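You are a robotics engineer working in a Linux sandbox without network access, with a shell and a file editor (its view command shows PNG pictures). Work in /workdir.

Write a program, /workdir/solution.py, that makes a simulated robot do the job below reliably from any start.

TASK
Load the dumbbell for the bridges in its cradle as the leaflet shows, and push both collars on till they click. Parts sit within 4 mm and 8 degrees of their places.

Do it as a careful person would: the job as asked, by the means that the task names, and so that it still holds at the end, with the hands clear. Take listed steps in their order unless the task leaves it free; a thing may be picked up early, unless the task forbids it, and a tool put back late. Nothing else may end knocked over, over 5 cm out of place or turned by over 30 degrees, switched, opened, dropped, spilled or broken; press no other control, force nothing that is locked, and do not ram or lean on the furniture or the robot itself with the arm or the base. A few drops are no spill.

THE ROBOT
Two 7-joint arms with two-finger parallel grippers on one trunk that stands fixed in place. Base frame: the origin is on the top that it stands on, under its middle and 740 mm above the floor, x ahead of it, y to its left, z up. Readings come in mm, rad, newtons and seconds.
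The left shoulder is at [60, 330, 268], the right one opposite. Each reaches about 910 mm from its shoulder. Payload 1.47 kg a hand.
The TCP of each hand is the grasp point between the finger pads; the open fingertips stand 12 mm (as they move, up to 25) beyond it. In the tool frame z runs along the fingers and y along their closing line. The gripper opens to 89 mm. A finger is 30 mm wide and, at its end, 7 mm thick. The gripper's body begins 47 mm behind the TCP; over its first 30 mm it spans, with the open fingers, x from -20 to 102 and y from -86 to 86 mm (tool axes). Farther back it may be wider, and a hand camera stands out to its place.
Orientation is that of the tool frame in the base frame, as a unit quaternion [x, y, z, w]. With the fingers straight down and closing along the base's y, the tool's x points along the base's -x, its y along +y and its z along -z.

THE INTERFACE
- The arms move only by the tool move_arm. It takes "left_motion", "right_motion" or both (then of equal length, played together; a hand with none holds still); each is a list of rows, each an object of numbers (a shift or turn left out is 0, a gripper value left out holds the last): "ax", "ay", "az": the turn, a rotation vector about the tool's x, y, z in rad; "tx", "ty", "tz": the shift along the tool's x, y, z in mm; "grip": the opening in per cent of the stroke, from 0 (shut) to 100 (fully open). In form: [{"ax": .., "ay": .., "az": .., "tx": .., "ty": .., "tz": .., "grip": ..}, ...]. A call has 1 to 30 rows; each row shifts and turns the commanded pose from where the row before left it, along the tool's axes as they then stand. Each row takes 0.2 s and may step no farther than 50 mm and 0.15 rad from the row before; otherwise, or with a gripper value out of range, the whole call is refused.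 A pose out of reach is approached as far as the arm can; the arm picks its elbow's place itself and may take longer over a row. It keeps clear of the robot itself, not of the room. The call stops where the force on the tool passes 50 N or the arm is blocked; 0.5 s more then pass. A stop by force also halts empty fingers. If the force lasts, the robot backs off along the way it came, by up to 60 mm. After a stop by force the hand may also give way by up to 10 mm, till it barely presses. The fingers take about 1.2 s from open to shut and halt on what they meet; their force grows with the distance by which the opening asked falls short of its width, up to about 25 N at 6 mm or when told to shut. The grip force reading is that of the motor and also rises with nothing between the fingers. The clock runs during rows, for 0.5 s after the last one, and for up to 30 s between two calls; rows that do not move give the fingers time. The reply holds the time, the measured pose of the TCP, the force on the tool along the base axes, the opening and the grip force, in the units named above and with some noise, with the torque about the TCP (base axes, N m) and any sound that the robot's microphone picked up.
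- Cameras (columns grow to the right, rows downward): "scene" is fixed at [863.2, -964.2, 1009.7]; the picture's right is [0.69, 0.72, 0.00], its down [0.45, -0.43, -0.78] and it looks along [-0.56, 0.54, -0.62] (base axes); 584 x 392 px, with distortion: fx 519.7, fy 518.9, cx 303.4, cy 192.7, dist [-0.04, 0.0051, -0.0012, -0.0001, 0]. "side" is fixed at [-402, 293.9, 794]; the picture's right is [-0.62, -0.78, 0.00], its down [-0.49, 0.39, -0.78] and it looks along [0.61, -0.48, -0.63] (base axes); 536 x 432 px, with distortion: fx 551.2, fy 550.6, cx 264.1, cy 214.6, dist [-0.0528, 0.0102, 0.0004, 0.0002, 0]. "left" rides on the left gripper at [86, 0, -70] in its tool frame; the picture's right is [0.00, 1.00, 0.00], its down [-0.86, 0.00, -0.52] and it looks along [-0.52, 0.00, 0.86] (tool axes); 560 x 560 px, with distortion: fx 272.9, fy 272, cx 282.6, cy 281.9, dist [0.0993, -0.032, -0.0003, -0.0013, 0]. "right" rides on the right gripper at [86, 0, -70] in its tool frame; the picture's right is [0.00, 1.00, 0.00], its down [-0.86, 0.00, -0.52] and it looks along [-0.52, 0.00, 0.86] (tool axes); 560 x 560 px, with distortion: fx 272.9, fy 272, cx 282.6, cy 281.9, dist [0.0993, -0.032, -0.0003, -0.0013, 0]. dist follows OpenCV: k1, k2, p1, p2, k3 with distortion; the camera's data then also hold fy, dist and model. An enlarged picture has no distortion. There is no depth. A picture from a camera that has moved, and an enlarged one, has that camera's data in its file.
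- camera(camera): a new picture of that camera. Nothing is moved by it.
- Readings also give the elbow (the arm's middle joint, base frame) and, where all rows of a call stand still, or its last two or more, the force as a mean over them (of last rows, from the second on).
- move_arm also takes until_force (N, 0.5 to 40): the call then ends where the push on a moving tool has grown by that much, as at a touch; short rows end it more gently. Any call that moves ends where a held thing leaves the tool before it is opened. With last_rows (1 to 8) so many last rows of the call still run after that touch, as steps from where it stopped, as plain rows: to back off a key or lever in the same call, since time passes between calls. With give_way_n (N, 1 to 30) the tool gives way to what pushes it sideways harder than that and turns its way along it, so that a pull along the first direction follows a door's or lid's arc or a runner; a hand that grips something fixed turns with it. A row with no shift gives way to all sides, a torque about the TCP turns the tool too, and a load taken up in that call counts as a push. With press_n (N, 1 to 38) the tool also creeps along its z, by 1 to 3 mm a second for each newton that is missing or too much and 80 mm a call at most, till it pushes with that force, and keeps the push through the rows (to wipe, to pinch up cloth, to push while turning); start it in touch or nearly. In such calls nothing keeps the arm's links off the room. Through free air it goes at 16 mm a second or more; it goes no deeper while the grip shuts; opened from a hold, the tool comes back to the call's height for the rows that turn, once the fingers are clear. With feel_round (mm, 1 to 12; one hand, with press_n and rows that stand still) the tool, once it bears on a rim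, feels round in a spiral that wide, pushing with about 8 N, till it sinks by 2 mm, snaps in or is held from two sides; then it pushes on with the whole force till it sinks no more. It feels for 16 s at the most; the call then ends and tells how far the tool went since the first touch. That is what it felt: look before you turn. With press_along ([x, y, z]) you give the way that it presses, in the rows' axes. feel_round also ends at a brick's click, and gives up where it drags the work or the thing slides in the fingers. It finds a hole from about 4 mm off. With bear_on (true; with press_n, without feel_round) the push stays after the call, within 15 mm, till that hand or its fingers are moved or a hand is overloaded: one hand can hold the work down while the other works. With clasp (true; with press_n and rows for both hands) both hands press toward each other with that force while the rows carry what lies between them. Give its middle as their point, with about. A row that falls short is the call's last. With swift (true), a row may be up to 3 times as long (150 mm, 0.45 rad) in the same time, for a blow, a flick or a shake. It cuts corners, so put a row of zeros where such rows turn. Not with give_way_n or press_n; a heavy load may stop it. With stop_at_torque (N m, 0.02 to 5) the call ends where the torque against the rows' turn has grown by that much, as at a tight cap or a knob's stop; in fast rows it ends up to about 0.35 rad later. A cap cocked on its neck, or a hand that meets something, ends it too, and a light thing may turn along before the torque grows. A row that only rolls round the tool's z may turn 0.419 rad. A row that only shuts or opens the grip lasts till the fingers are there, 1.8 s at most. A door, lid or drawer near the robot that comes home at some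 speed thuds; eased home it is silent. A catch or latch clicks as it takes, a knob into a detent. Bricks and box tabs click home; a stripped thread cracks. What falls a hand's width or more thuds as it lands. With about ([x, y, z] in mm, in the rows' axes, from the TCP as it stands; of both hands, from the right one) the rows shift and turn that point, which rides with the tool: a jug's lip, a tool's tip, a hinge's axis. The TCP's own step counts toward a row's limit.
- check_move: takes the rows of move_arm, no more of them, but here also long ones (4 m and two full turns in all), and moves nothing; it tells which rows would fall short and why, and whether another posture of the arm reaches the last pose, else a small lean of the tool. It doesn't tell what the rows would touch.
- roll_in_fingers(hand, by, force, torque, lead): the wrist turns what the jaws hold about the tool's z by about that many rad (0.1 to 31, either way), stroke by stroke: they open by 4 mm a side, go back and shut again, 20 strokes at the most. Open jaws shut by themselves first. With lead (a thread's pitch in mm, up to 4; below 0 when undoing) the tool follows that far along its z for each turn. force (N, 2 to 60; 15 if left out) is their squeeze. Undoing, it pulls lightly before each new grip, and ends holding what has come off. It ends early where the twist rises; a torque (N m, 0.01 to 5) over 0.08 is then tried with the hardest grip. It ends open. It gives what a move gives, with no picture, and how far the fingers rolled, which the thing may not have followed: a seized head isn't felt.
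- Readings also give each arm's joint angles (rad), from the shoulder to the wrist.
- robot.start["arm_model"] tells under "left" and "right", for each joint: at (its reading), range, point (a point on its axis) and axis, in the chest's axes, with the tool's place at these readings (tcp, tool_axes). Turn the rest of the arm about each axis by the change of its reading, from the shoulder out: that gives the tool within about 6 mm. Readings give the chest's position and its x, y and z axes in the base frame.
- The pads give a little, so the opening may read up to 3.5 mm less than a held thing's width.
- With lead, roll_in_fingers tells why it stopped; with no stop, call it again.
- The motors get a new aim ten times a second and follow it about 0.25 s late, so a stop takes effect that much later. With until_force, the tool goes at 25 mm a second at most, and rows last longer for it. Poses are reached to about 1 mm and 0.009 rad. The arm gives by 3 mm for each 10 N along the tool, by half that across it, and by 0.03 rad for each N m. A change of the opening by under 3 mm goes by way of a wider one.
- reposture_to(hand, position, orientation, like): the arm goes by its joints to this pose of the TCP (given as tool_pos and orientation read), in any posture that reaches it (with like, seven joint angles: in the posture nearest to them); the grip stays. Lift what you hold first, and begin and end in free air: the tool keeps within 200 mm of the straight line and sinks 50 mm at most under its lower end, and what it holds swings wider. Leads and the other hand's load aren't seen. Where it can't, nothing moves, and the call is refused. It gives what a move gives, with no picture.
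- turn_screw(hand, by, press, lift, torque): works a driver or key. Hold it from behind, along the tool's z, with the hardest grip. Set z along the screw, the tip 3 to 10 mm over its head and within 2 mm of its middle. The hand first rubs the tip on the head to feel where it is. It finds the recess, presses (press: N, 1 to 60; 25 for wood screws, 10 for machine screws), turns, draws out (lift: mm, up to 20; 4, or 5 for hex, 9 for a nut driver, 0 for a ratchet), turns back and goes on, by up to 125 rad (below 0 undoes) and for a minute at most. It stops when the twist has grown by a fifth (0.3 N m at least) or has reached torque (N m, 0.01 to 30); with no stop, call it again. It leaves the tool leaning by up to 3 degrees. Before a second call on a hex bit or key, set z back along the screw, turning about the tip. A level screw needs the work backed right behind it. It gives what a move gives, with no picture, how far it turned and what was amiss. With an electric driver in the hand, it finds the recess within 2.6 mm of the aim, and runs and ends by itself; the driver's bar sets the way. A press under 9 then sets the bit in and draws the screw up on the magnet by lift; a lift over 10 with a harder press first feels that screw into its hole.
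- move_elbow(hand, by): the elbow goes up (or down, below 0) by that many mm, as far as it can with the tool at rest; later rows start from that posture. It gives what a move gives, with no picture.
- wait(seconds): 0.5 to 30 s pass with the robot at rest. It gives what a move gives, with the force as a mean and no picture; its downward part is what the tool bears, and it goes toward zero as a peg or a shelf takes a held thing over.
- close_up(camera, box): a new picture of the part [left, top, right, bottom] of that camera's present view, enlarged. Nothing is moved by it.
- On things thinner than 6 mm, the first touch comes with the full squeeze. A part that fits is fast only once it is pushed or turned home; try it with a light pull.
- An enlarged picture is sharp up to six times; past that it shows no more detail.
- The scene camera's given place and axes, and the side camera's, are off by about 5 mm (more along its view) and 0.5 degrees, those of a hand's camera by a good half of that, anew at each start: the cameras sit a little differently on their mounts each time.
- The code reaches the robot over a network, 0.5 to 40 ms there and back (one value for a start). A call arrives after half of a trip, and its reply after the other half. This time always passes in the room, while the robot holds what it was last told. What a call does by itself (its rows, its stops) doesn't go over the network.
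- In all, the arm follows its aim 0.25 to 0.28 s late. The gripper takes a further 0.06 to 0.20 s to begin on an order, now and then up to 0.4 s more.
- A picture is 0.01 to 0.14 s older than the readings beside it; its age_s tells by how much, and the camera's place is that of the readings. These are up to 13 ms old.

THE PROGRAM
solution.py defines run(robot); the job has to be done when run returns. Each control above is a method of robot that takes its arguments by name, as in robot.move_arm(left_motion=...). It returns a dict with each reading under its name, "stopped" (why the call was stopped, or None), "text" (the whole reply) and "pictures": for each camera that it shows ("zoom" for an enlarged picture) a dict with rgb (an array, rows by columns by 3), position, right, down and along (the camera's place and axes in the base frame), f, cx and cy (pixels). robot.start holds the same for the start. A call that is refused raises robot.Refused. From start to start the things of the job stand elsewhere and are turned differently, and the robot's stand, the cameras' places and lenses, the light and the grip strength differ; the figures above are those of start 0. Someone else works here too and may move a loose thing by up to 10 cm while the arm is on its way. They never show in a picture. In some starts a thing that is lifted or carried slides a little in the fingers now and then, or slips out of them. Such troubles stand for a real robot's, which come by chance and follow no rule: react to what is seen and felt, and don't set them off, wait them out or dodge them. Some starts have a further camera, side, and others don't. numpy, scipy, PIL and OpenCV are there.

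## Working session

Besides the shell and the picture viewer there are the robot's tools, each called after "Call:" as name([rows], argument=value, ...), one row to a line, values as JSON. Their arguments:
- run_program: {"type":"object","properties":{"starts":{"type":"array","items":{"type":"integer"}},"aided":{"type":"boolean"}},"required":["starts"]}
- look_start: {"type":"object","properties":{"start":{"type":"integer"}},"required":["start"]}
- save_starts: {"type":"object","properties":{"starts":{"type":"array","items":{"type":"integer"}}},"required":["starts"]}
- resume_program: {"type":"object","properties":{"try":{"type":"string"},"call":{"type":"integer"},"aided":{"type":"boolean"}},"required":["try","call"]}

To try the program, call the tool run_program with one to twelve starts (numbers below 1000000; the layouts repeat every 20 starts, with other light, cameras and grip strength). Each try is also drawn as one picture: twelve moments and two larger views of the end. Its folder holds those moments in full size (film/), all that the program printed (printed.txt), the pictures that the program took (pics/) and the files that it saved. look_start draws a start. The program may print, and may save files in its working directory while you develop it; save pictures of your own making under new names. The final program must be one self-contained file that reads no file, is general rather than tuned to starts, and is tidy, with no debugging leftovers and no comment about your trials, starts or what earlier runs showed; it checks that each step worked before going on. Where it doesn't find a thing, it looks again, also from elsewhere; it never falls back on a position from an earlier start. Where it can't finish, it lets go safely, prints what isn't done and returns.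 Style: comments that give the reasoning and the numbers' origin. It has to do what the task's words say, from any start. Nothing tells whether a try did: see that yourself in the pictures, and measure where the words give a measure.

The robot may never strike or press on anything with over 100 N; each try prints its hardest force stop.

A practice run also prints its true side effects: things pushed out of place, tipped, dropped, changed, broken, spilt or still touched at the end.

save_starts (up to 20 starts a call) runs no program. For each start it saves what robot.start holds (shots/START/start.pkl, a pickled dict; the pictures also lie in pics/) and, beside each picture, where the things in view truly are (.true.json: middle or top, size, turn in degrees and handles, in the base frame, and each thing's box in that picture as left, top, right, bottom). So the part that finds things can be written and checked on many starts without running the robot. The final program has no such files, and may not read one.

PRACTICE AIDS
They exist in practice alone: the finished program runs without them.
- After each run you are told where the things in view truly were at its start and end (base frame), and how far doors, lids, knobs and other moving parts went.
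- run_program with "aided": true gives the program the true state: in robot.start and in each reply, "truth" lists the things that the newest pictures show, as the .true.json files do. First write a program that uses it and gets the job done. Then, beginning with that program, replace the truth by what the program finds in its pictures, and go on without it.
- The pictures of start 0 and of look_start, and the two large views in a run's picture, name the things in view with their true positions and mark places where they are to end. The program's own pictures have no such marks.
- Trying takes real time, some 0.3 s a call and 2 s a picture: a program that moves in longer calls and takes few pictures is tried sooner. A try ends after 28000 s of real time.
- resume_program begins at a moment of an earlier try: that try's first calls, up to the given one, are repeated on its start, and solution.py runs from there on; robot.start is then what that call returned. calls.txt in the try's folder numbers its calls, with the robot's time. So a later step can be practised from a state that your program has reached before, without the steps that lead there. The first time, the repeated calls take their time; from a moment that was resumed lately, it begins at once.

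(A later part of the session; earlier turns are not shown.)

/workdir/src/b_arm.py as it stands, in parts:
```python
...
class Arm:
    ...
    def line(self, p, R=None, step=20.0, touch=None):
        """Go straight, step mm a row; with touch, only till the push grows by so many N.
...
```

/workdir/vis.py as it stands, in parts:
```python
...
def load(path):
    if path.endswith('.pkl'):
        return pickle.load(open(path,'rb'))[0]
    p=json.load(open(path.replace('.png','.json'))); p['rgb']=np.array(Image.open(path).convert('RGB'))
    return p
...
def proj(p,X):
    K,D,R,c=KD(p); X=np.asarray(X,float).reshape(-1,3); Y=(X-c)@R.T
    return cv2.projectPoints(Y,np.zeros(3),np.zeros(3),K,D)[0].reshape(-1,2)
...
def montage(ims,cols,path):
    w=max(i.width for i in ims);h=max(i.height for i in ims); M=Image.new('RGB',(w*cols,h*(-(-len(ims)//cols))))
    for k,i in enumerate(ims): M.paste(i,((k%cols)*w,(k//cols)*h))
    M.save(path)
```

Call:
run_program(starts=[0,2,3,4,11,12,16,17,33,54], aided=true)

```text
start 0: the program ran to its end; ended at 84 s after 68 calls; force stops 0; side effects: none; picture: runs/013_start0/film.png
truly, at the start (base frame, mm): dumbbell bar middle [228.0, -86.0, 20.0], turned 168.0 degrees; large weight plate middle [248.0, 86.0, 53.0], turned 180.0 degrees; large weight plate middle [248.0, 132.0, 53.0], turned 180.0 degrees; small weight plate middle [247.0, 178.0, 43.0], turned 180.0 degrees; large weight plate middle [247.0, -286.0, 53.0], turned 180.0 degrees; large weight plate middle [247.0, -332.0, 53.0], turned 180.0 degrees; small weight plate middle [243.0, -378.0, 43.0], turned 0.0 degrees; lock collar middle [243.0, 224.0, 37.0], turned 180.0 degrees; lock collar middle [243.0, -424.0, 37.0], turned 0.0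 degrees; leaflet middle [419.0, -132.0, 133.0], turned -89.0 degrees; leaflet middle [671.0, -100.0, 133.0], turned 90.0 degrees
truly, at the end (base frame, mm): dumbbell bar middle [228.0, -86.0, 20.0], turned 168.0 degrees; large weight plate middle [248.0, 86.0, 53.0], turned 180.0 degrees; large weight plate middle [248.0, 132.0, 53.0], turned 180.0 degrees; small weight plate middle [247.0, 178.0, 43.0], turned 180.0 degrees; large weight plate middle [247.0, -286.0, 53.0], turned 180.0 degrees; large weight plate middle [247.0, -332.0, 53.0], turned 180.0 degrees; small weight plate middle [243.0, -378.0, 43.0], turned 0.0 degrees; lock collar middle [243.0, 224.0, 37.0], turned 180.0 degrees; lock collar middle [243.0, -424.0, 37.0], turned 0.0 degrees; leaflet middle [419.0, -132.0, 133.0], turned -89.0 degrees

start 2: the program ran to its end; ended at 86 s after 67 calls; force stops 0; side effects: none; picture: runs/013_start2/film.png
truly, at the start (base frame, mm): dumbbell bar middle [241.0, -37.0, 20.0], turned -168.0 degrees; large weight plate middle [248.0, 136.0, 53.0], turned 180.0 degrees; large weight plate middle [248.0, 182.0, 53.0], turned -180.0 degrees; small weight plate middle [247.0, 228.0, 43.0], turned 180.0 degrees; large weight plate middle [248.0, -236.0, 53.0], turned 180.0 degrees; large weight plate middle [248.0, -282.0, 53.0], turned 180.0 degrees; small weight plate middle [243.0, -328.0, 43.0], turned 0.0 degrees; lock collar middle [243.0, 274.0, 37.0], turned 180.0 degrees; lock collar middle [243.0, -374.0, 37.0], turned 0.0 degrees; leaflet middle [416.0, -50.0, 133.0], turned -90.0 degrees; leaflet middle [671.0, -50.0, 133.0], turned 90.0 degrees
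truly, at the end (base frame, mm): dumbbell bar middle [241.0, -37.0, 20.0], turned -168.0 degrees; large weight plate middle [248.0, 136.0, 53.0], turned 180.0 degrees; large weight plate middle [248.0, 182.0, 53.0], turned -180.0 degrees; small weight plate middle [247.0, 228.0, 43.0], turned 180.0 degrees; large weight plate middle [248.0, -236.0, 53.0], turned 180.0 degrees; large weight plate middle [248.0, -282.0, 53.0], turned 180.0 degrees; small weight plate middle [243.0, -328.0, 43.0], turned 0.0 degrees; lock collar middle [243.0, 274.0, 37.0], turned 180.0 degrees; lock collar middle [243.0, -374.0, 37.0], turned 0.0 degrees; leaflet middle [416.0, -50.0, 133.0], turned -90.0 degrees

start 3: the program ran to its end; ended at 87 s after 71 calls; force stops 0; side effects: none; picture: runs/013_start3/film.png
truly, at the start (base frame, mm): dumbbell bar middle [248.0, -156.0, 20.0], turned -164.0 degrees; large weight plate middle [248.0, 36.0, 53.0], turned 180.0 degrees; large weight plate middle [248.0, 82.0, 53.0], turned 180.0 degrees; small weight plate middle [247.0, 128.0, 43.0], turned 180.0 degrees; large weight plate middle [247.0, -336.0, 53.0], turned 180.0 degrees; large weight plate middle [247.0, -382.0, 53.0], turned 180.0 degrees; small weight plate middle [243.0, -428.0, 43.0], turned 0.0 degrees; lock collar middle [243.0, 174.0, 37.0], turned 180.0 degrees; lock collar middle [243.0, -474.0, 37.0], turned 0.0 degrees; leaflet middle [416.0, -150.0, 133.0], turned -90.0 degrees; leaflet middle [671.0, -150.0, 133.0], turned 90.0 degrees
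truly, at the end (base frame, mm): dumbbell bar middle [248.0, -156.0, 20.0], turned -164.0 degrees; large weight plate middle [248.0, 36.0, 53.0], turned 180.0 degrees; large weight plate middle [248.0, 82.0, 53.0], turned 180.0 degrees; small weight plate middle [247.0, 128.0, 43.0], turned 180.0 degrees; large weight plate middle [247.0, -336.0, 53.0], turned 180.0 degrees; large weight plate middle [247.0, -382.0, 53.0], turned 180.0 degrees; small weight plate middle [243.0, -428.0, 43.0], turned 0.0 degrees; lock collar middle [243.0, 174.0, 37.0], turned 180.0 degrees; lock collar middle [243.0, -474.0, 37.0], turned 0.0 degrees; leaflet middle [416.0, -150.0, 133.0], turned -90.0 degrees

start 4: the program ran to its end; ended at 88 s after 70 calls; force stops 0; side effects: none; picture: runs/013_start4/film.png
truly, at the start (base frame, mm): dumbbell bar middle [272.0, 7.0, 20.0], turned -175.0 degrees; large weight plate middle [248.0, 186.0, 53.0], turned 180.0 degrees; large weight plate middle [248.0, 232.0, 53.0], turned -180.0 degrees; small weight plate middle [247.0, 278.0, 43.0], turned 180.0 degrees; large weight plate middle [248.0, -186.0, 53.0], turned 180.0 degrees; large weight plate middle [248.0, -232.0, 53.0], turned 180.0 degrees; small weight plate middle [243.0, -278.0, 43.0], turned 0.0 degrees; lock collar middle [243.0, 324.0, 37.0], turned 180.0 degrees; lock collar middle [243.0, -324.0, 37.0], turned 0.0 degrees; leaflet middle [416.0, 0.0, 133.0], turned -90.0 degrees; leaflet middle [671.0, 0.0, 133.0], turned 90.0 degrees
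truly, at the end (base frame, mm): dumbbell bar middle [272.0, 7.0, 20.0], turned -175.0 degrees; large weight plate middle [248.0, 186.0, 53.0], turned 180.0 degrees; large weight plate middle [248.0, 232.0, 53.0], turned -180.0 degrees; small weight plate middle [247.0, 278.0, 43.0], turned 180.0 degrees; large weight plate middle [248.0, -186.0, 53.0], turned 180.0 degrees; large weight plate middle [248.0, -232.0, 53.0], turned 180.0 degrees; small weight plate middle [243.0, -278.0, 43.0], turned 0.0 degrees; lock collar middle [243.0, 324.0, 37.0], turned 180.0 degrees; lock collar middle [243.0, -324.0, 37.0], turned 0.0 degrees; leaflet middle [416.0, 0.0, 133.0], turned -90.0 degrees

start 11: the program ran to its end; ended at 85 s after 68 calls; force stops 0; side effects: none; picture: runs/013_start11/film.png
truly, at the start (base frame, mm): dumbbell bar middle [234.0, 34.0, 20.0], turned -164.0 degrees; large weight plate middle [248.0, 186.0, 53.0], turned 180.0 degrees; large weight plate middle [248.0, 232.0, 53.0], turned -180.0 degrees; small weight plate middle [247.0, 278.0, 43.0], turned 180.0 degrees; large weight plate middle [248.0, -186.0, 53.0], turned 180.0 degrees; large weight plate middle [248.0, -232.0, 53.0], turned 180.0 degrees; small weight plate middle [243.0, -278.0, 43.0], turned 0.0 degrees; lock collar middle [243.0, 324.0, 37.0], turned 180.0 degrees; lock collar middle [243.0, -324.0, 37.0], turned 0.0 degrees; leaflet middle [416.0, 0.0, 133.0], turned -90.0 degrees
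truly, at the end (base frame, mm): dumbbell bar middle [234.0, 34.0, 20.0], turned -164.0 degrees; large weight plate middle [248.0, 186.0, 53.0], turned 180.0 degrees; large weight plate middle [248.0, 232.0, 53.0], turned -180.0 degrees; small weight plate middle [247.0, 278.0, 43.0], turned 180.0 degrees; large weight plate middle [248.0, -186.0, 53.0], turned 180.0 degrees; large weight plate middle [248.0, -232.0, 53.0], turned 180.0 degrees; small weight plate middle [243.0, -278.0, 43.0], turned 0.0 degrees; lock collar middle [243.0, 324.0, 37.0], turned 180.0 degrees; lock collar middle [243.0, -324.0, 37.0], turned 0.0 degrees; leaflet middle [416.0, 0.0, 133.0], turned -90.0 degrees

start 12: the program ran to its end; ended at 88 s after 68 calls; force stops 0; side effects: none; picture: runs/013_start12/film.png
truly, at the start (base frame, mm): dumbbell bar middle [264.0, -43.0, 20.0], turned 172.0 degrees; large weight plate middle [248.0, 136.0, 53.0], turned 180.0 degrees; large weight plate middle [248.0, 182.0, 53.0], turned 180.0 degrees; small weight plate middle [247.0, 228.0, 43.0], turned 180.0 degrees; large weight plate middle [247.0, -236.0, 53.0], turned 180.0 degrees; large weight plate middle [247.0, -282.0, 53.0], turned 180.0 degrees; small weight plate middle [243.0, -328.0, 43.0], turned 0.0 degrees; lock collar middle [243.0, 274.0, 37.0], turned 180.0 degrees; lock collar middle [243.0, -374.0, 37.0], turned 0.0 degrees; leaflet middle [416.0, -50.0, 133.0], turned -90.0 degrees; leaflet middle [671.0, -50.0, 133.0], turned 90.0 degrees
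truly, at the end (base frame, mm): dumbbell bar middle [264.0, -43.0, 20.0], turned 172.0 degrees; large weight plate middle [248.0, 136.0, 53.0], turned 180.0 degrees; large weight plate middle [248.0, 182.0, 53.0], turned 180.0 degrees; small weight plate middle [247.0, 228.0, 43.0], turned 180.0 degrees; large weight plate middle [247.0, -236.0, 53.0], turned 180.0 degrees; large weight plate middle [247.0, -282.0, 53.0], turned 180.0 degrees; small weight plate middle [243.0, -328.0, 43.0], turned 0.0 degrees; lock collar middle [243.0, 274.0, 37.0], turned 180.0 degrees; lock collar middle [243.0, -374.0, 37.0], turned 0.0 degrees; leaflet middle [416.0, -50.0, 133.0], turned -90.0 degrees

start 16: the program ran to its end; ended at 85 s after 67 calls; force stops 0; side effects: none; picture: runs/013_start16/film.png
truly, at the start (base frame, mm): dumbbell bar middle [274.0, -26.0, 20.0], turned -180.0 degrees; large weight plate middle [248.0, 136.0, 53.0], turned 180.0 degrees; large weight plate middle [248.0, 182.0, 53.0], turned 180.0 degrees; small weight plate middle [247.0, 228.0, 43.0], turned 180.0 degrees; large weight plate middle [247.0, -236.0, 53.0], turned 180.0 degrees; large weight plate middle [247.0, -282.0, 53.0], turned 180.0 degrees; small weight plate middle [243.0, -328.0, 43.0], turned 0.0 degrees; lock collar middle [243.0, 274.0, 37.0], turned 180.0 degrees; lock collar middle [243.0, -374.0, 37.0], turned 0.0 degrees; leaflet middle [416.0, -50.0, 133.0], turned -90.0 degrees; leaflet middle [671.0, -50.0, 133.0], turned 90.0 degrees
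truly, at the end (base frame, mm): dumbbell bar middle [274.0, -26.0, 20.0], turned -180.0 degrees; large weight plate middle [248.0, 136.0, 53.0], turned 180.0 degrees; large weight plate middle [248.0, 182.0, 53.0], turned 180.0 degrees; small weight plate middle [247.0, 228.0, 43.0], turned 180.0 degrees; large weight plate middle [247.0, -236.0, 53.0], turned 180.0 degrees; large weight plate middle [247.0, -282.0, 53.0], turned 180.0 degrees; small weight plate middle [243.0, -328.0, 43.0], turned 0.0 degrees; lock collar middle [243.0, 274.0, 37.0], turned 180.0 degrees; lock collar middle [243.0, -374.0, 37.0], turned 0.0 degrees; leaflet middle [416.0, -50.0, 133.0], turned -90.0 degrees

start 17: the program ran to its end; ended at 85 s after 69 calls; force stops 0; side effects: none; picture: runs/013_start17/film.png
truly, at the start (base frame, mm): dumbbell bar middle [221.0, -67.0, 20.0], turned -161.0 degrees; large weight plate middle [248.0, 86.0, 53.0], turned 180.0 degrees; large weight plate middle [248.0, 132.0, 53.0], turned 180.0 degrees; small weight plate middle [247.0, 178.0, 43.0], turned 180.0 degrees; large weight plate middle [247.0, -286.0, 53.0], turned 180.0 degrees; large weight plate middle [247.0, -332.0, 53.0], turned 180.0 degrees; small weight plate middle [243.0, -378.0, 43.0], turned 0.0 degrees; lock collar middle [243.0, 224.0, 37.0], turned 180.0 degrees; lock collar middle [243.0, -424.0, 37.0], turned 0.0 degrees; leaflet middle [418.0, -87.0, 133.0], turned -91.0 degrees; leaflet middle [671.0, -100.0, 133.0], turned 90.0 degrees
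truly, at the end (base frame, mm): dumbbell bar middle [221.0, -67.0, 20.0], turned -161.0 degrees; large weight plate middle [248.0, 86.0, 53.0], turned 180.0 degrees; large weight plate middle [248.0, 132.0, 53.0], turned 180.0 degrees; small weight plate middle [247.0, 178.0, 43.0], turned 180.0 degrees; large weight plate middle [247.0, -286.0, 53.0], turned 180.0 degrees; large weight plate middle [247.0, -332.0, 53.0], turned 180.0 degrees; small weight plate middle [243.0, -378.0, 43.0], turned 0.0 degrees; lock collar middle [243.0, 224.0, 37.0], turned 180.0 degrees; lock collar middle [243.0, -424.0, 37.0], turned 0.0 degrees; leaflet middle [418.0, -87.0, 133.0], turned -91.0 degrees

start 33: the program ran to its end; ended at 85 s after 68 calls; force stops 0; side effects: none; picture: runs/013_start33/film.png
truly, at the start (base frame, mm): dumbbell bar middle [227.0, -24.0, 20.0], turned -180.0 degrees; large weight plate middle [248.0, 136.0, 53.0], turned 180.0 degrees; large weight plate middle [248.0, 182.0, 53.0], turned 180.0 degrees; small weight plate middle [247.0, 228.0, 43.0], turned 180.0 degrees; large weight plate middle [247.0, -236.0, 53.0], turned 180.0 degrees; large weight plate middle [247.0, -282.0, 53.0], turned 180.0 degrees; small weight plate middle [243.0, -328.0, 43.0], turned 0.0 degrees; lock collar middle [243.0, 274.0, 37.0], turned 180.0 degrees; lock collar middle [243.0, -374.0, 37.0], turned 0.0 degrees; leaflet middle [414.0, -35.0, 133.0], turned -91.0 degrees; leaflet middle [671.0, -50.0, 133.0], turned 90.0 degrees
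truly, at the end (base frame, mm): dumbbell bar middle [227.0, -24.0, 20.0], turned -180.0 degrees; large weight plate middle [248.0, 136.0, 53.0], turned 180.0 degrees; large weight plate middle [248.0, 182.0, 53.0], turned 180.0 degrees; small weight plate middle [247.0, 228.0, 43.0], turned 180.0 degrees; large weight plate middle [247.0, -236.0, 53.0], turned 180.0 degrees; large weight plate middle [247.0, -282.0, 53.0], turned 180.0 degrees; small weight plate middle [243.0, -328.0, 43.0], turned 0.0 degrees; lock collar middle [243.0, 274.0, 37.0], turned 180.0 degrees; lock collar middle [243.0, -374.0, 37.0], turned 0.0 degrees; leaflet middle [414.0, -35.0, 133.0], turned -91.0 degrees

start 54: the program ran to its end; ended at 87 s after 71 calls; force stops 0; side effects: none; picture: runs/013_start54/film.png
truly, at the start (base frame, mm): dumbbell bar middle [248.0, -19.0, 20.0], turned -170.0 degrees; large weight plate middle [248.0, 186.0, 53.0], turned 180.0 degrees; large weight plate middle [248.0, 232.0, 53.0], turned -180.0 degrees; small weight plate middle [247.0, 278.0, 43.0], turned 180.0 degrees; large weight plate middle [248.0, -186.0, 53.0], turned 180.0 degrees; large weight plate middle [248.0, -232.0, 53.0], turned 180.0 degrees; small weight plate middle [243.0, -278.0, 43.0], turned 0.0 degrees; lock collar middle [243.0, 324.0, 37.0], turned 180.0 degrees; lock collar middle [243.0, -324.0, 37.0], turned 0.0 degrees; leaflet middle [412.0, -23.0, 133.0], turned -91.0 degrees; leaflet middle [671.0, 0.0, 133.0], turned 90.0 degrees
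truly, at the end (base frame, mm): dumbbell bar middle [248.0, -19.0, 20.0], turned -170.0 degrees; large weight plate middle [248.0, 186.0, 53.0], turned 180.0 degrees; large weight plate middle [248.0, 232.0, 53.0], turned -180.0 degrees; small weight plate middle [247.0, 278.0, 43.0], turned 180.0 degrees; large weight plate middle [248.0, -186.0, 53.0], turned 180.0 degrees; large weight plate middle [248.0, -232.0, 53.0], turned 180.0 degrees; small weight plate middle [243.0, -278.0, 43.0], turned 0.0 degrees; lock collar middle [243.0, 324.0, 37.0], turned 180.0 degrees; lock collar middle [243.0, -324.0, 37.0], turned 0.0 degrees; leaflet middle [412.0, -23.0, 133.0], turned -91.0 degrees
```

```bash
cd /workdir; python - <<'E'
from vis import *
for s,out in((4,'a'),):
    V=pickle.load(open('runs/013_start%d/views.pkl'%s,'rb'))
    ks=[k for k in V if k not in('T','y0')]; print(ks)
    montage([Image.fromarray(V[k][0]['rgb']).resize((370,370)) for k in ks],4,'tmp/%s.png'%out)
ims=[]
for s in(0,2,3,4,11,12,16,17,33,54):
    V=pickle.load(open('runs/013_start%d/views.pkl'%s,'rb'))
    ims+=[Image.fromarray(V[k][0]['rgb']).resize((240,240)) for k in('left_small','right_small','right_collar')]
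montage(ims,6,'tmp/b.png')
E
```

```text
['survey', 'left_cradle90', 'left_cradle180', 'left_cradle270', 'bar', 'left_side', 'left_large', 'left_small', 'left_collar', 'right_cradle90', 'right_cradle180', 'right_cradle270', 'right_side', 'right_large', 'right_small', 'right_collar']
```

View /workdir/tmp/a.png

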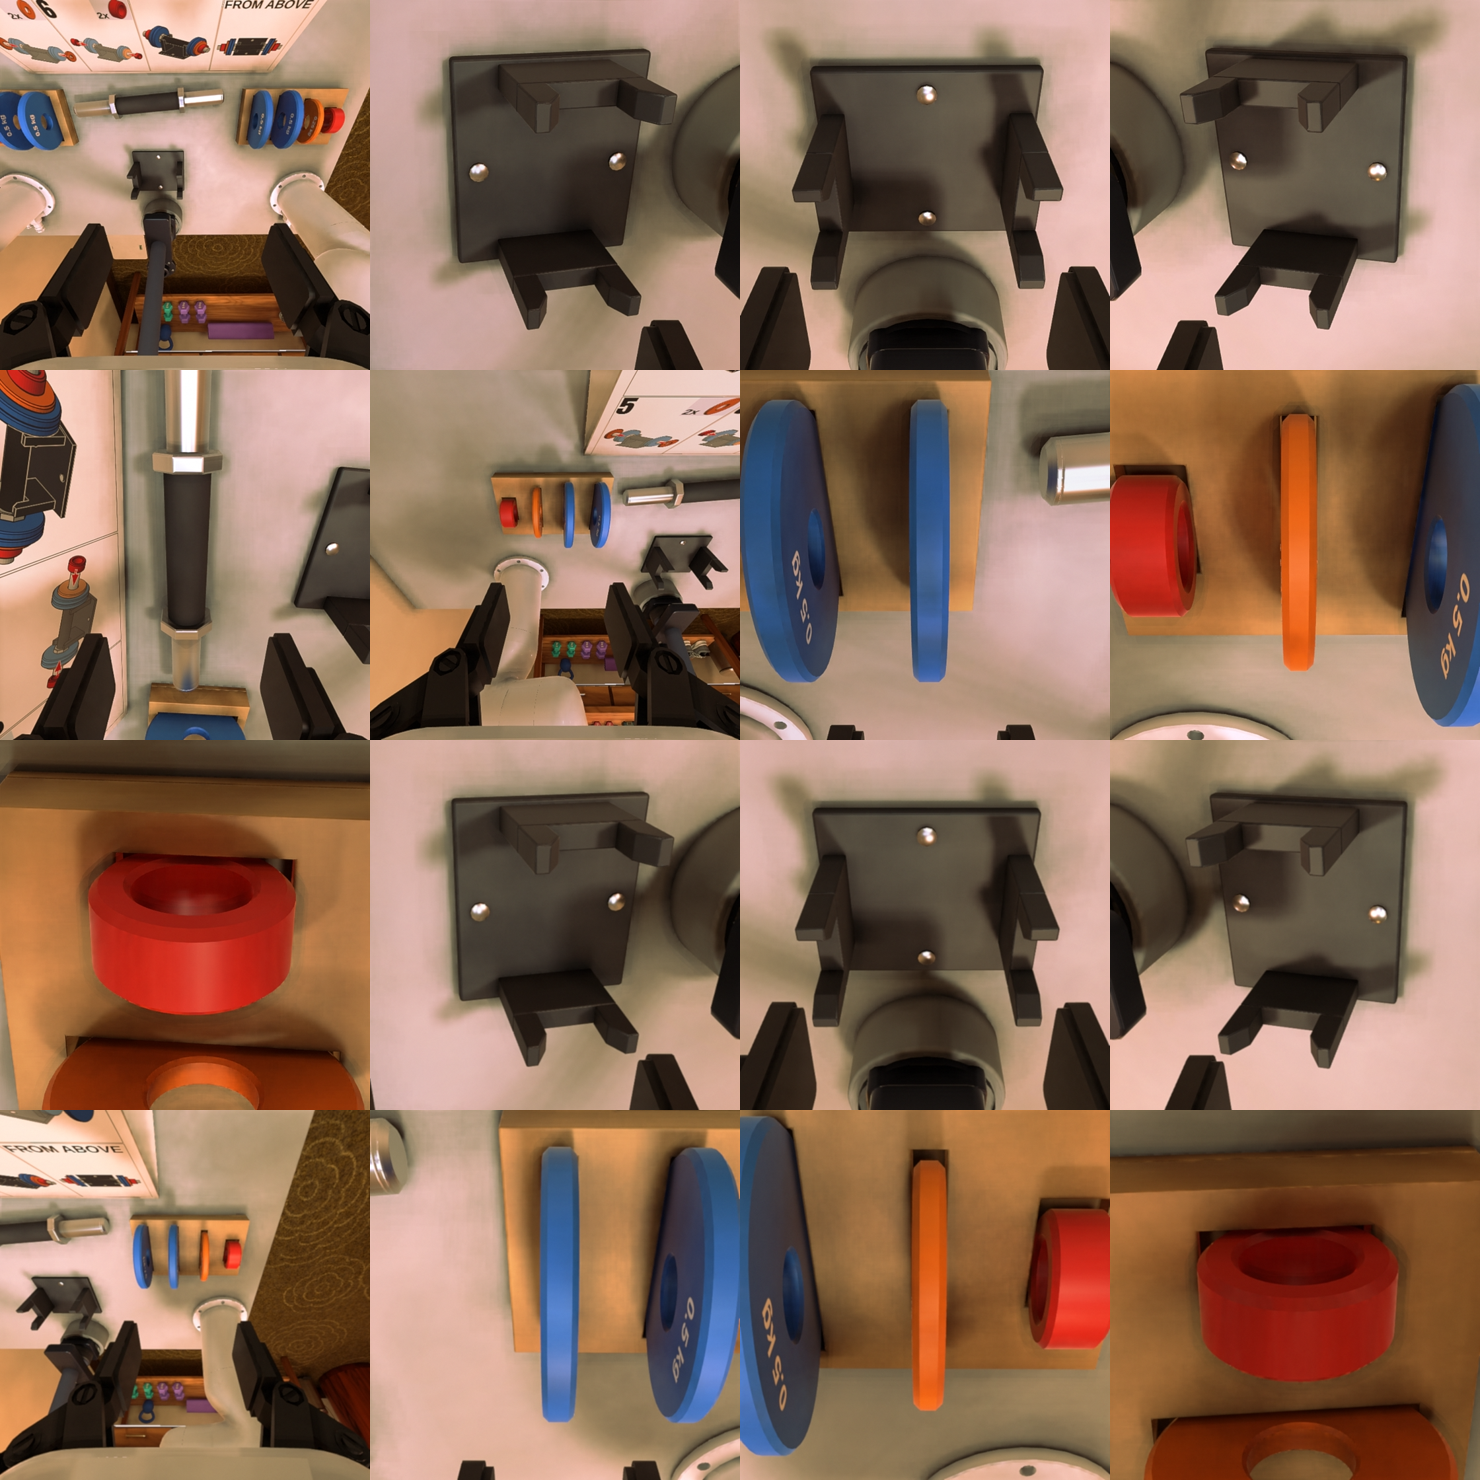

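View /workdir/tmp/b.png

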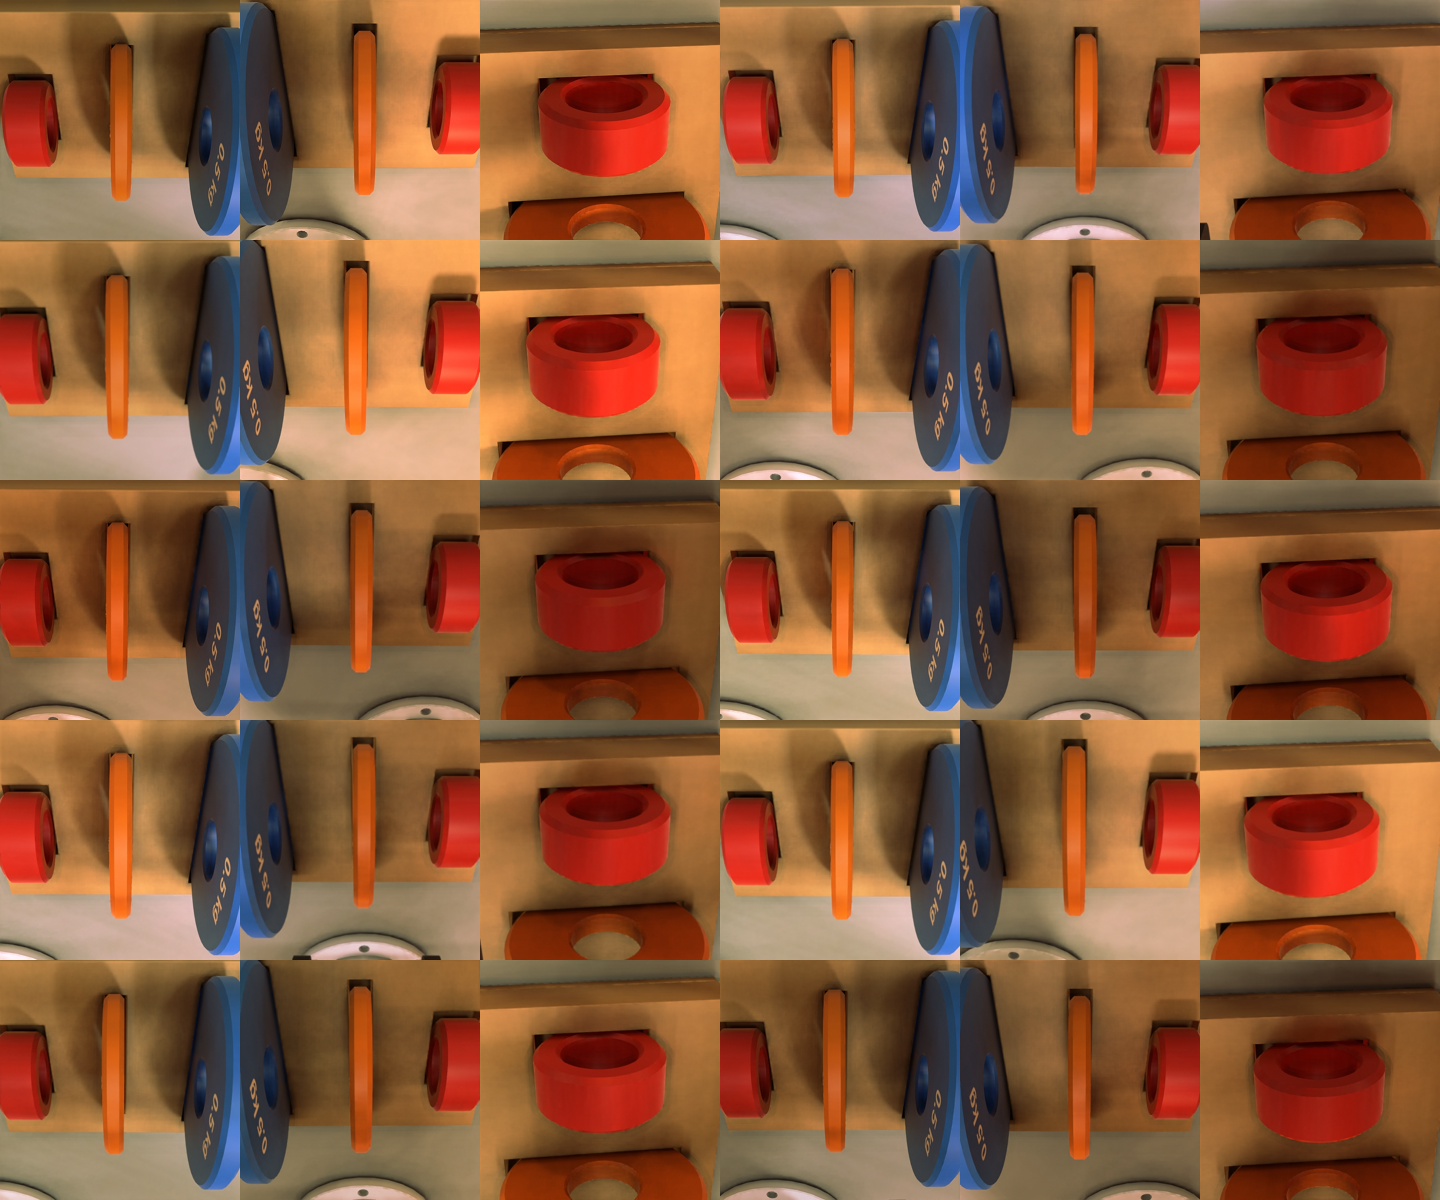

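```bash
cd /workdir; cat > t7.py <<'E'
from vis import *
import matplotlib; matplotlib.use('Agg')
E
python -c "import matplotlib" 2>&1; cat > t7.py <<'E'
from vis import *
def samp(p,P):
    uv=np.round(proj(p,P)).astype(int); ok=((uv>=0)&(uv<560)).all(1); uv=uv[ok]; im=cv2.GaussianBlur(p['rgb'].astype(np.float32),(0,0),1)
    return im[uv[:,1],uv[:,0]]
def lr(c): c=c+4; return np.c_[np.log(c[:,0]/c[:,1]),np.log(c[:,0]/c[:,2])]
img=np.full((700,900,3),255,np.uint8)
for s in(0,2,3,4,11,12,16,17,33,54):
    V=pickle.load(open('runs/013_start%d/views.pkl'%s,'rb')); y0=V['y0']
    for h,sg in(('left',1),('right',-1)):
        out=[]
        for view in('_side','_small'):
            p=V[h+view][0]
            a=np.radians(np.linspace(-10,85,30)); 
            def rim(x,y,z,r): return np.c_[x+r*np.sin(a),np.full(30,y),z+r*np.cos(a)]
            g=np.array([[x,y] for x in np.linspace(200,290,12) for y in(255,258,298,302)])
            C={'orange':samp(p,rim(245,y0+sg*278,43,38)),'red':samp(p,rim(243,y0+sg*324,37,22)),'blue':samp(p,rim(247,y0+sg*232,53,48)),'wood':samp(p,np.c_[g[:,0],y0+sg*g[:,1],np.full(len(g),24)]),'table':samp(p,[[x,y0+sg*y,0] for x in(140,150,160) for y in(240,260,280,300)])}
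            for k,c in C.items():
                if len(c)==0: continue
                for u,v in lr(c): cv2.circle(img,(int(200+u*300),int(450-v*140)),1,{'orange':(255,120,0),'red':(255,0,0),'blue':(0,0,255),'wood':(0,140,0),'table':(0,0,0)}[k],-1)
            if view=='_side': print(s,h,{k:np.round(np.median(lr(c),0),2).tolist() for k,c in C.items()},np.median(C['table'],0))
for u in np.arange(-.5,2.3,.5): cv2.putText(img,'%.1f'%u,(int(200+u*300),690),0,.4,(0,0,0)); cv2.line(img,(int(200+u*300),0),(int(200+u*300),700),(220,220,220))
for v in np.arange(-1.5,3.2,.5): cv2.putText(img,'%.1f'%v,(0,int(450-v*140)),0,.4,(0,0,0)); cv2.line(img,(0,int(450-v*140)),(900,int(450-v*140)),(220,220,220))
Image.fromarray(img).save('tmp/a.png')
E
python t7.py
```

```text
Traceback (most recent call last):
  File "<string>", line 1, in <module>
    import matplotlib
ModuleNotFoundError: No module named 'matplotlib'
0 left {'orange': [0.6899999976158142, 1.7699999809265137], 'red': [1.3600000143051147, 1.6799999475479126], 'blue': [-0.5199999809265137, -0.9599999785423279], 'wood': [0.30000001192092896, 0.8700000047683716], 'table': [0.12999999523162842, 0.2800000011920929]} [189.69 165.62 143.54]
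0 right {'orange': [0.7699999809265137, 1.9900000095367432], 'red': [1.4600000381469727, 1.8200000524520874], 'blue': [-0.4399999976158142, -0.7699999809265137], 'wood': [0.3700000047683716, 0.9599999785423279], 'table': [0.17000000178813934, 0.46000000834465027]} [154.83 130.36  95.14]
2 left {'orange': [0.6499999761581421, 1.7400000095367432], 'red': [1.399999976158142, 1.6799999475479126], 'blue': [-0.5699999928474426, -1.100000023841858], 'wood': [0.3199999928474426, 0.800000011920929], 'table': [0.12999999523162842, 0.17000000178813934]} [180.89 158.13 151.56]
2 right {'orange': [0.699999988079071, 1.7400000095367432], 'red': [1.4199999570846558, 1.7100000381469727], 'blue': [-0.46000000834465027, -0.9900000095367432], 'wood': [0.3499999940395355, 0.8399999737739563], 'table': [0.14000000059604645, 0.3499999940395355]} [163.69 141.28 114.45]
3 left {'orange': [0.7099999785423279, 1.8300000429153442], 'red': [1.3899999856948853, 1.7599999904632568], 'blue': [-0.4000000059604645, -0.8500000238418579], 'wood': [0.30000001192092896, 0.8299999833106995], 'table': [0.15000000596046448, 0.23000000417232513]} [213.69 184.41 168.87]
3 right {'orange': [0.699999988079071, 1.8899999856948853], 'red': [1.2899999618530273, 1.659999966621399], 'blue': [-0.41999998688697815, -0.800000011920929], 'wood': [0.36000001430511475, 0.8899999856948853], 'table': [0.23000000417232513, 0.4099999964237213]} [247.38 196.34 164.34]
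4 left {'orange': [0.7799999713897705, 2.0299999713897705], 'red': [1.559999942779541, 1.9500000476837158], 'blue': [-0.5299999713897705, -0.9900000095367432], 'wood': [0.3700000047683716, 0.8999999761581421], 'table': [0.18000000715255737, 0.3199999928474426]} [184.63 153.12 132.9 ]
4 right {'orange': [0.75, 1.9199999570846558], 'red': [1.4199999570846558, 1.7899999618530273], 'blue': [-0.44999998807907104, -0.8700000047683716], 'wood': [0.3799999952316284, 0.8999999761581421], 'table': [0.17000000178813934, 0.47999998927116394]} [153.92 129.64  93.04]
11 left {'orange': [0.8799999952316284, 2.2200000286102295], 'red': [1.5099999904632568, 2.0], 'blue': [-0.33000001311302185, -0.699999988079071], 'wood': [0.44999998807907104, 1.090000033378601], 'table': [0.2199999988079071, 0.5299999713897705]} [176.07 140.1  102.03]
11 right {'orange': [0.7799999713897705, 1.940000057220459], 'red': [1.4900000095367432, 1.840000033378601], 'blue': [-0.5099999904632568, -0.9100000262260437], 'wood': [0.36000001430511475, 0.8700000047683716], 'table': [0.15000000596046448, 0.46000000834465027]} [137.79 117.3   85.23]
12 left {'orange': [0.699999988079071, 1.850000023841858], 'red': [1.4299999475479126, 1.7899999618530273], 'blue': [-0.5099999904632568, -0.9599999785423279], 'wood': [0.3199999928474426, 0.8600000143051147], 'table': [0.12999999523162842, 0.33000001311302185]} [193.23 170.04 137.46]
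12 right {'orange': [0.7900000214576721, 1.940000057220459], 'red': [1.4900000095367432, 1.940000057220459], 'blue': [-0.4399999976158142, -0.8399999737739563], 'wood': [0.3700000047683716, 0.9200000166893005], 'table': [0.1599999964237213, 0.46000000834465027]} [134.81 113.7   83.02]
16 left {'orange': [0.5699999928474426, 1.6699999570846558], 'red': [1.3899999856948853, 1.7300000190734863], 'blue': [-0.5299999713897705, -1.0099999904632568], 'wood': [0.3400000035762787, 0.8600000143051147], 'table': [0.15000000596046448, 0.23000000417232513]} [219.49 187.76 172.56]
16 right {'orange': [0.7099999785423279, 1.8799999952316284], 'red': [1.4600000381469727, 1.8300000429153442], 'blue': [-0.550000011920929, -1.0399999618530273], 'wood': [0.33000001311302185, 0.8500000238418579], 'table': [0.12999999523162842, 0.3799999952316284]} [142.38 124.62  96.82]
17 left {'orange': [0.6600000262260437, 1.7599999904632568], 'red': [1.3300000429153442, 1.6399999856948853], 'blue': [-0.5199999809265137, -1.0], 'wood': [0.30000001192092896, 0.8299999833106995], 'table': [0.12999999523162842, 0.25]} [186.33 163.28 145.04]
17 right {'orange': [0.7200000286102295, 1.7400000095367432], 'red': [1.2799999713897705, 1.659999966621399], 'blue': [-0.3499999940395355, -0.6499999761581421], 'wood': [0.3400000035762787, 0.8799999952316284], 'table': [0.15000000596046448, 0.4000000059604645]} [175.09 150.1  115.94]
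33 left {'orange': [0.7400000095367432, 1.8799999952316284], 'red': [1.4600000381469727, 1.8700000047683716], 'blue': [-0.4099999964237213, -0.8500000238418579], 'wood': [0.28999999165534973, 0.8299999833106995], 'table': [0.10000000149011612, 0.30000001192092896]} [168.2  151.68 121.77]
33 right {'orange': [0.7400000095367432, 1.9600000381469727], 'red': [1.4600000381469727, 1.8300000429153442], 'blue': [-0.5, -0.8600000143051147], 'wood': [0.33000001311302185, 0.8899999856948853], 'table': [0.12999999523162842, 0.44999998807907104]} [158.56 138.68  99.39]
54 left {'orange': [0.7799999713897705, 1.9700000286102295], 'red': [1.5399999618530273, 1.9700000286102295], 'blue': [-0.44999998807907104, -0.8700000047683716], 'wood': [0.3199999928474426, 0.8600000143051147], 'table': [0.11999999731779099, 0.33000001311302185]} [152.21 133.94 107.57]
54 right {'orange': [0.7799999713897705, 1.909999966621399], 'red': [1.4700000286102295, 1.899999976158142], 'blue': [-0.4399999976158142, -0.8100000023841858], 'wood': [0.38999998569488525, 0.9399999976158142], 'table': [0.17000000178813934, 0.49000000953674316]} [127.32 106.45  75.76]
```

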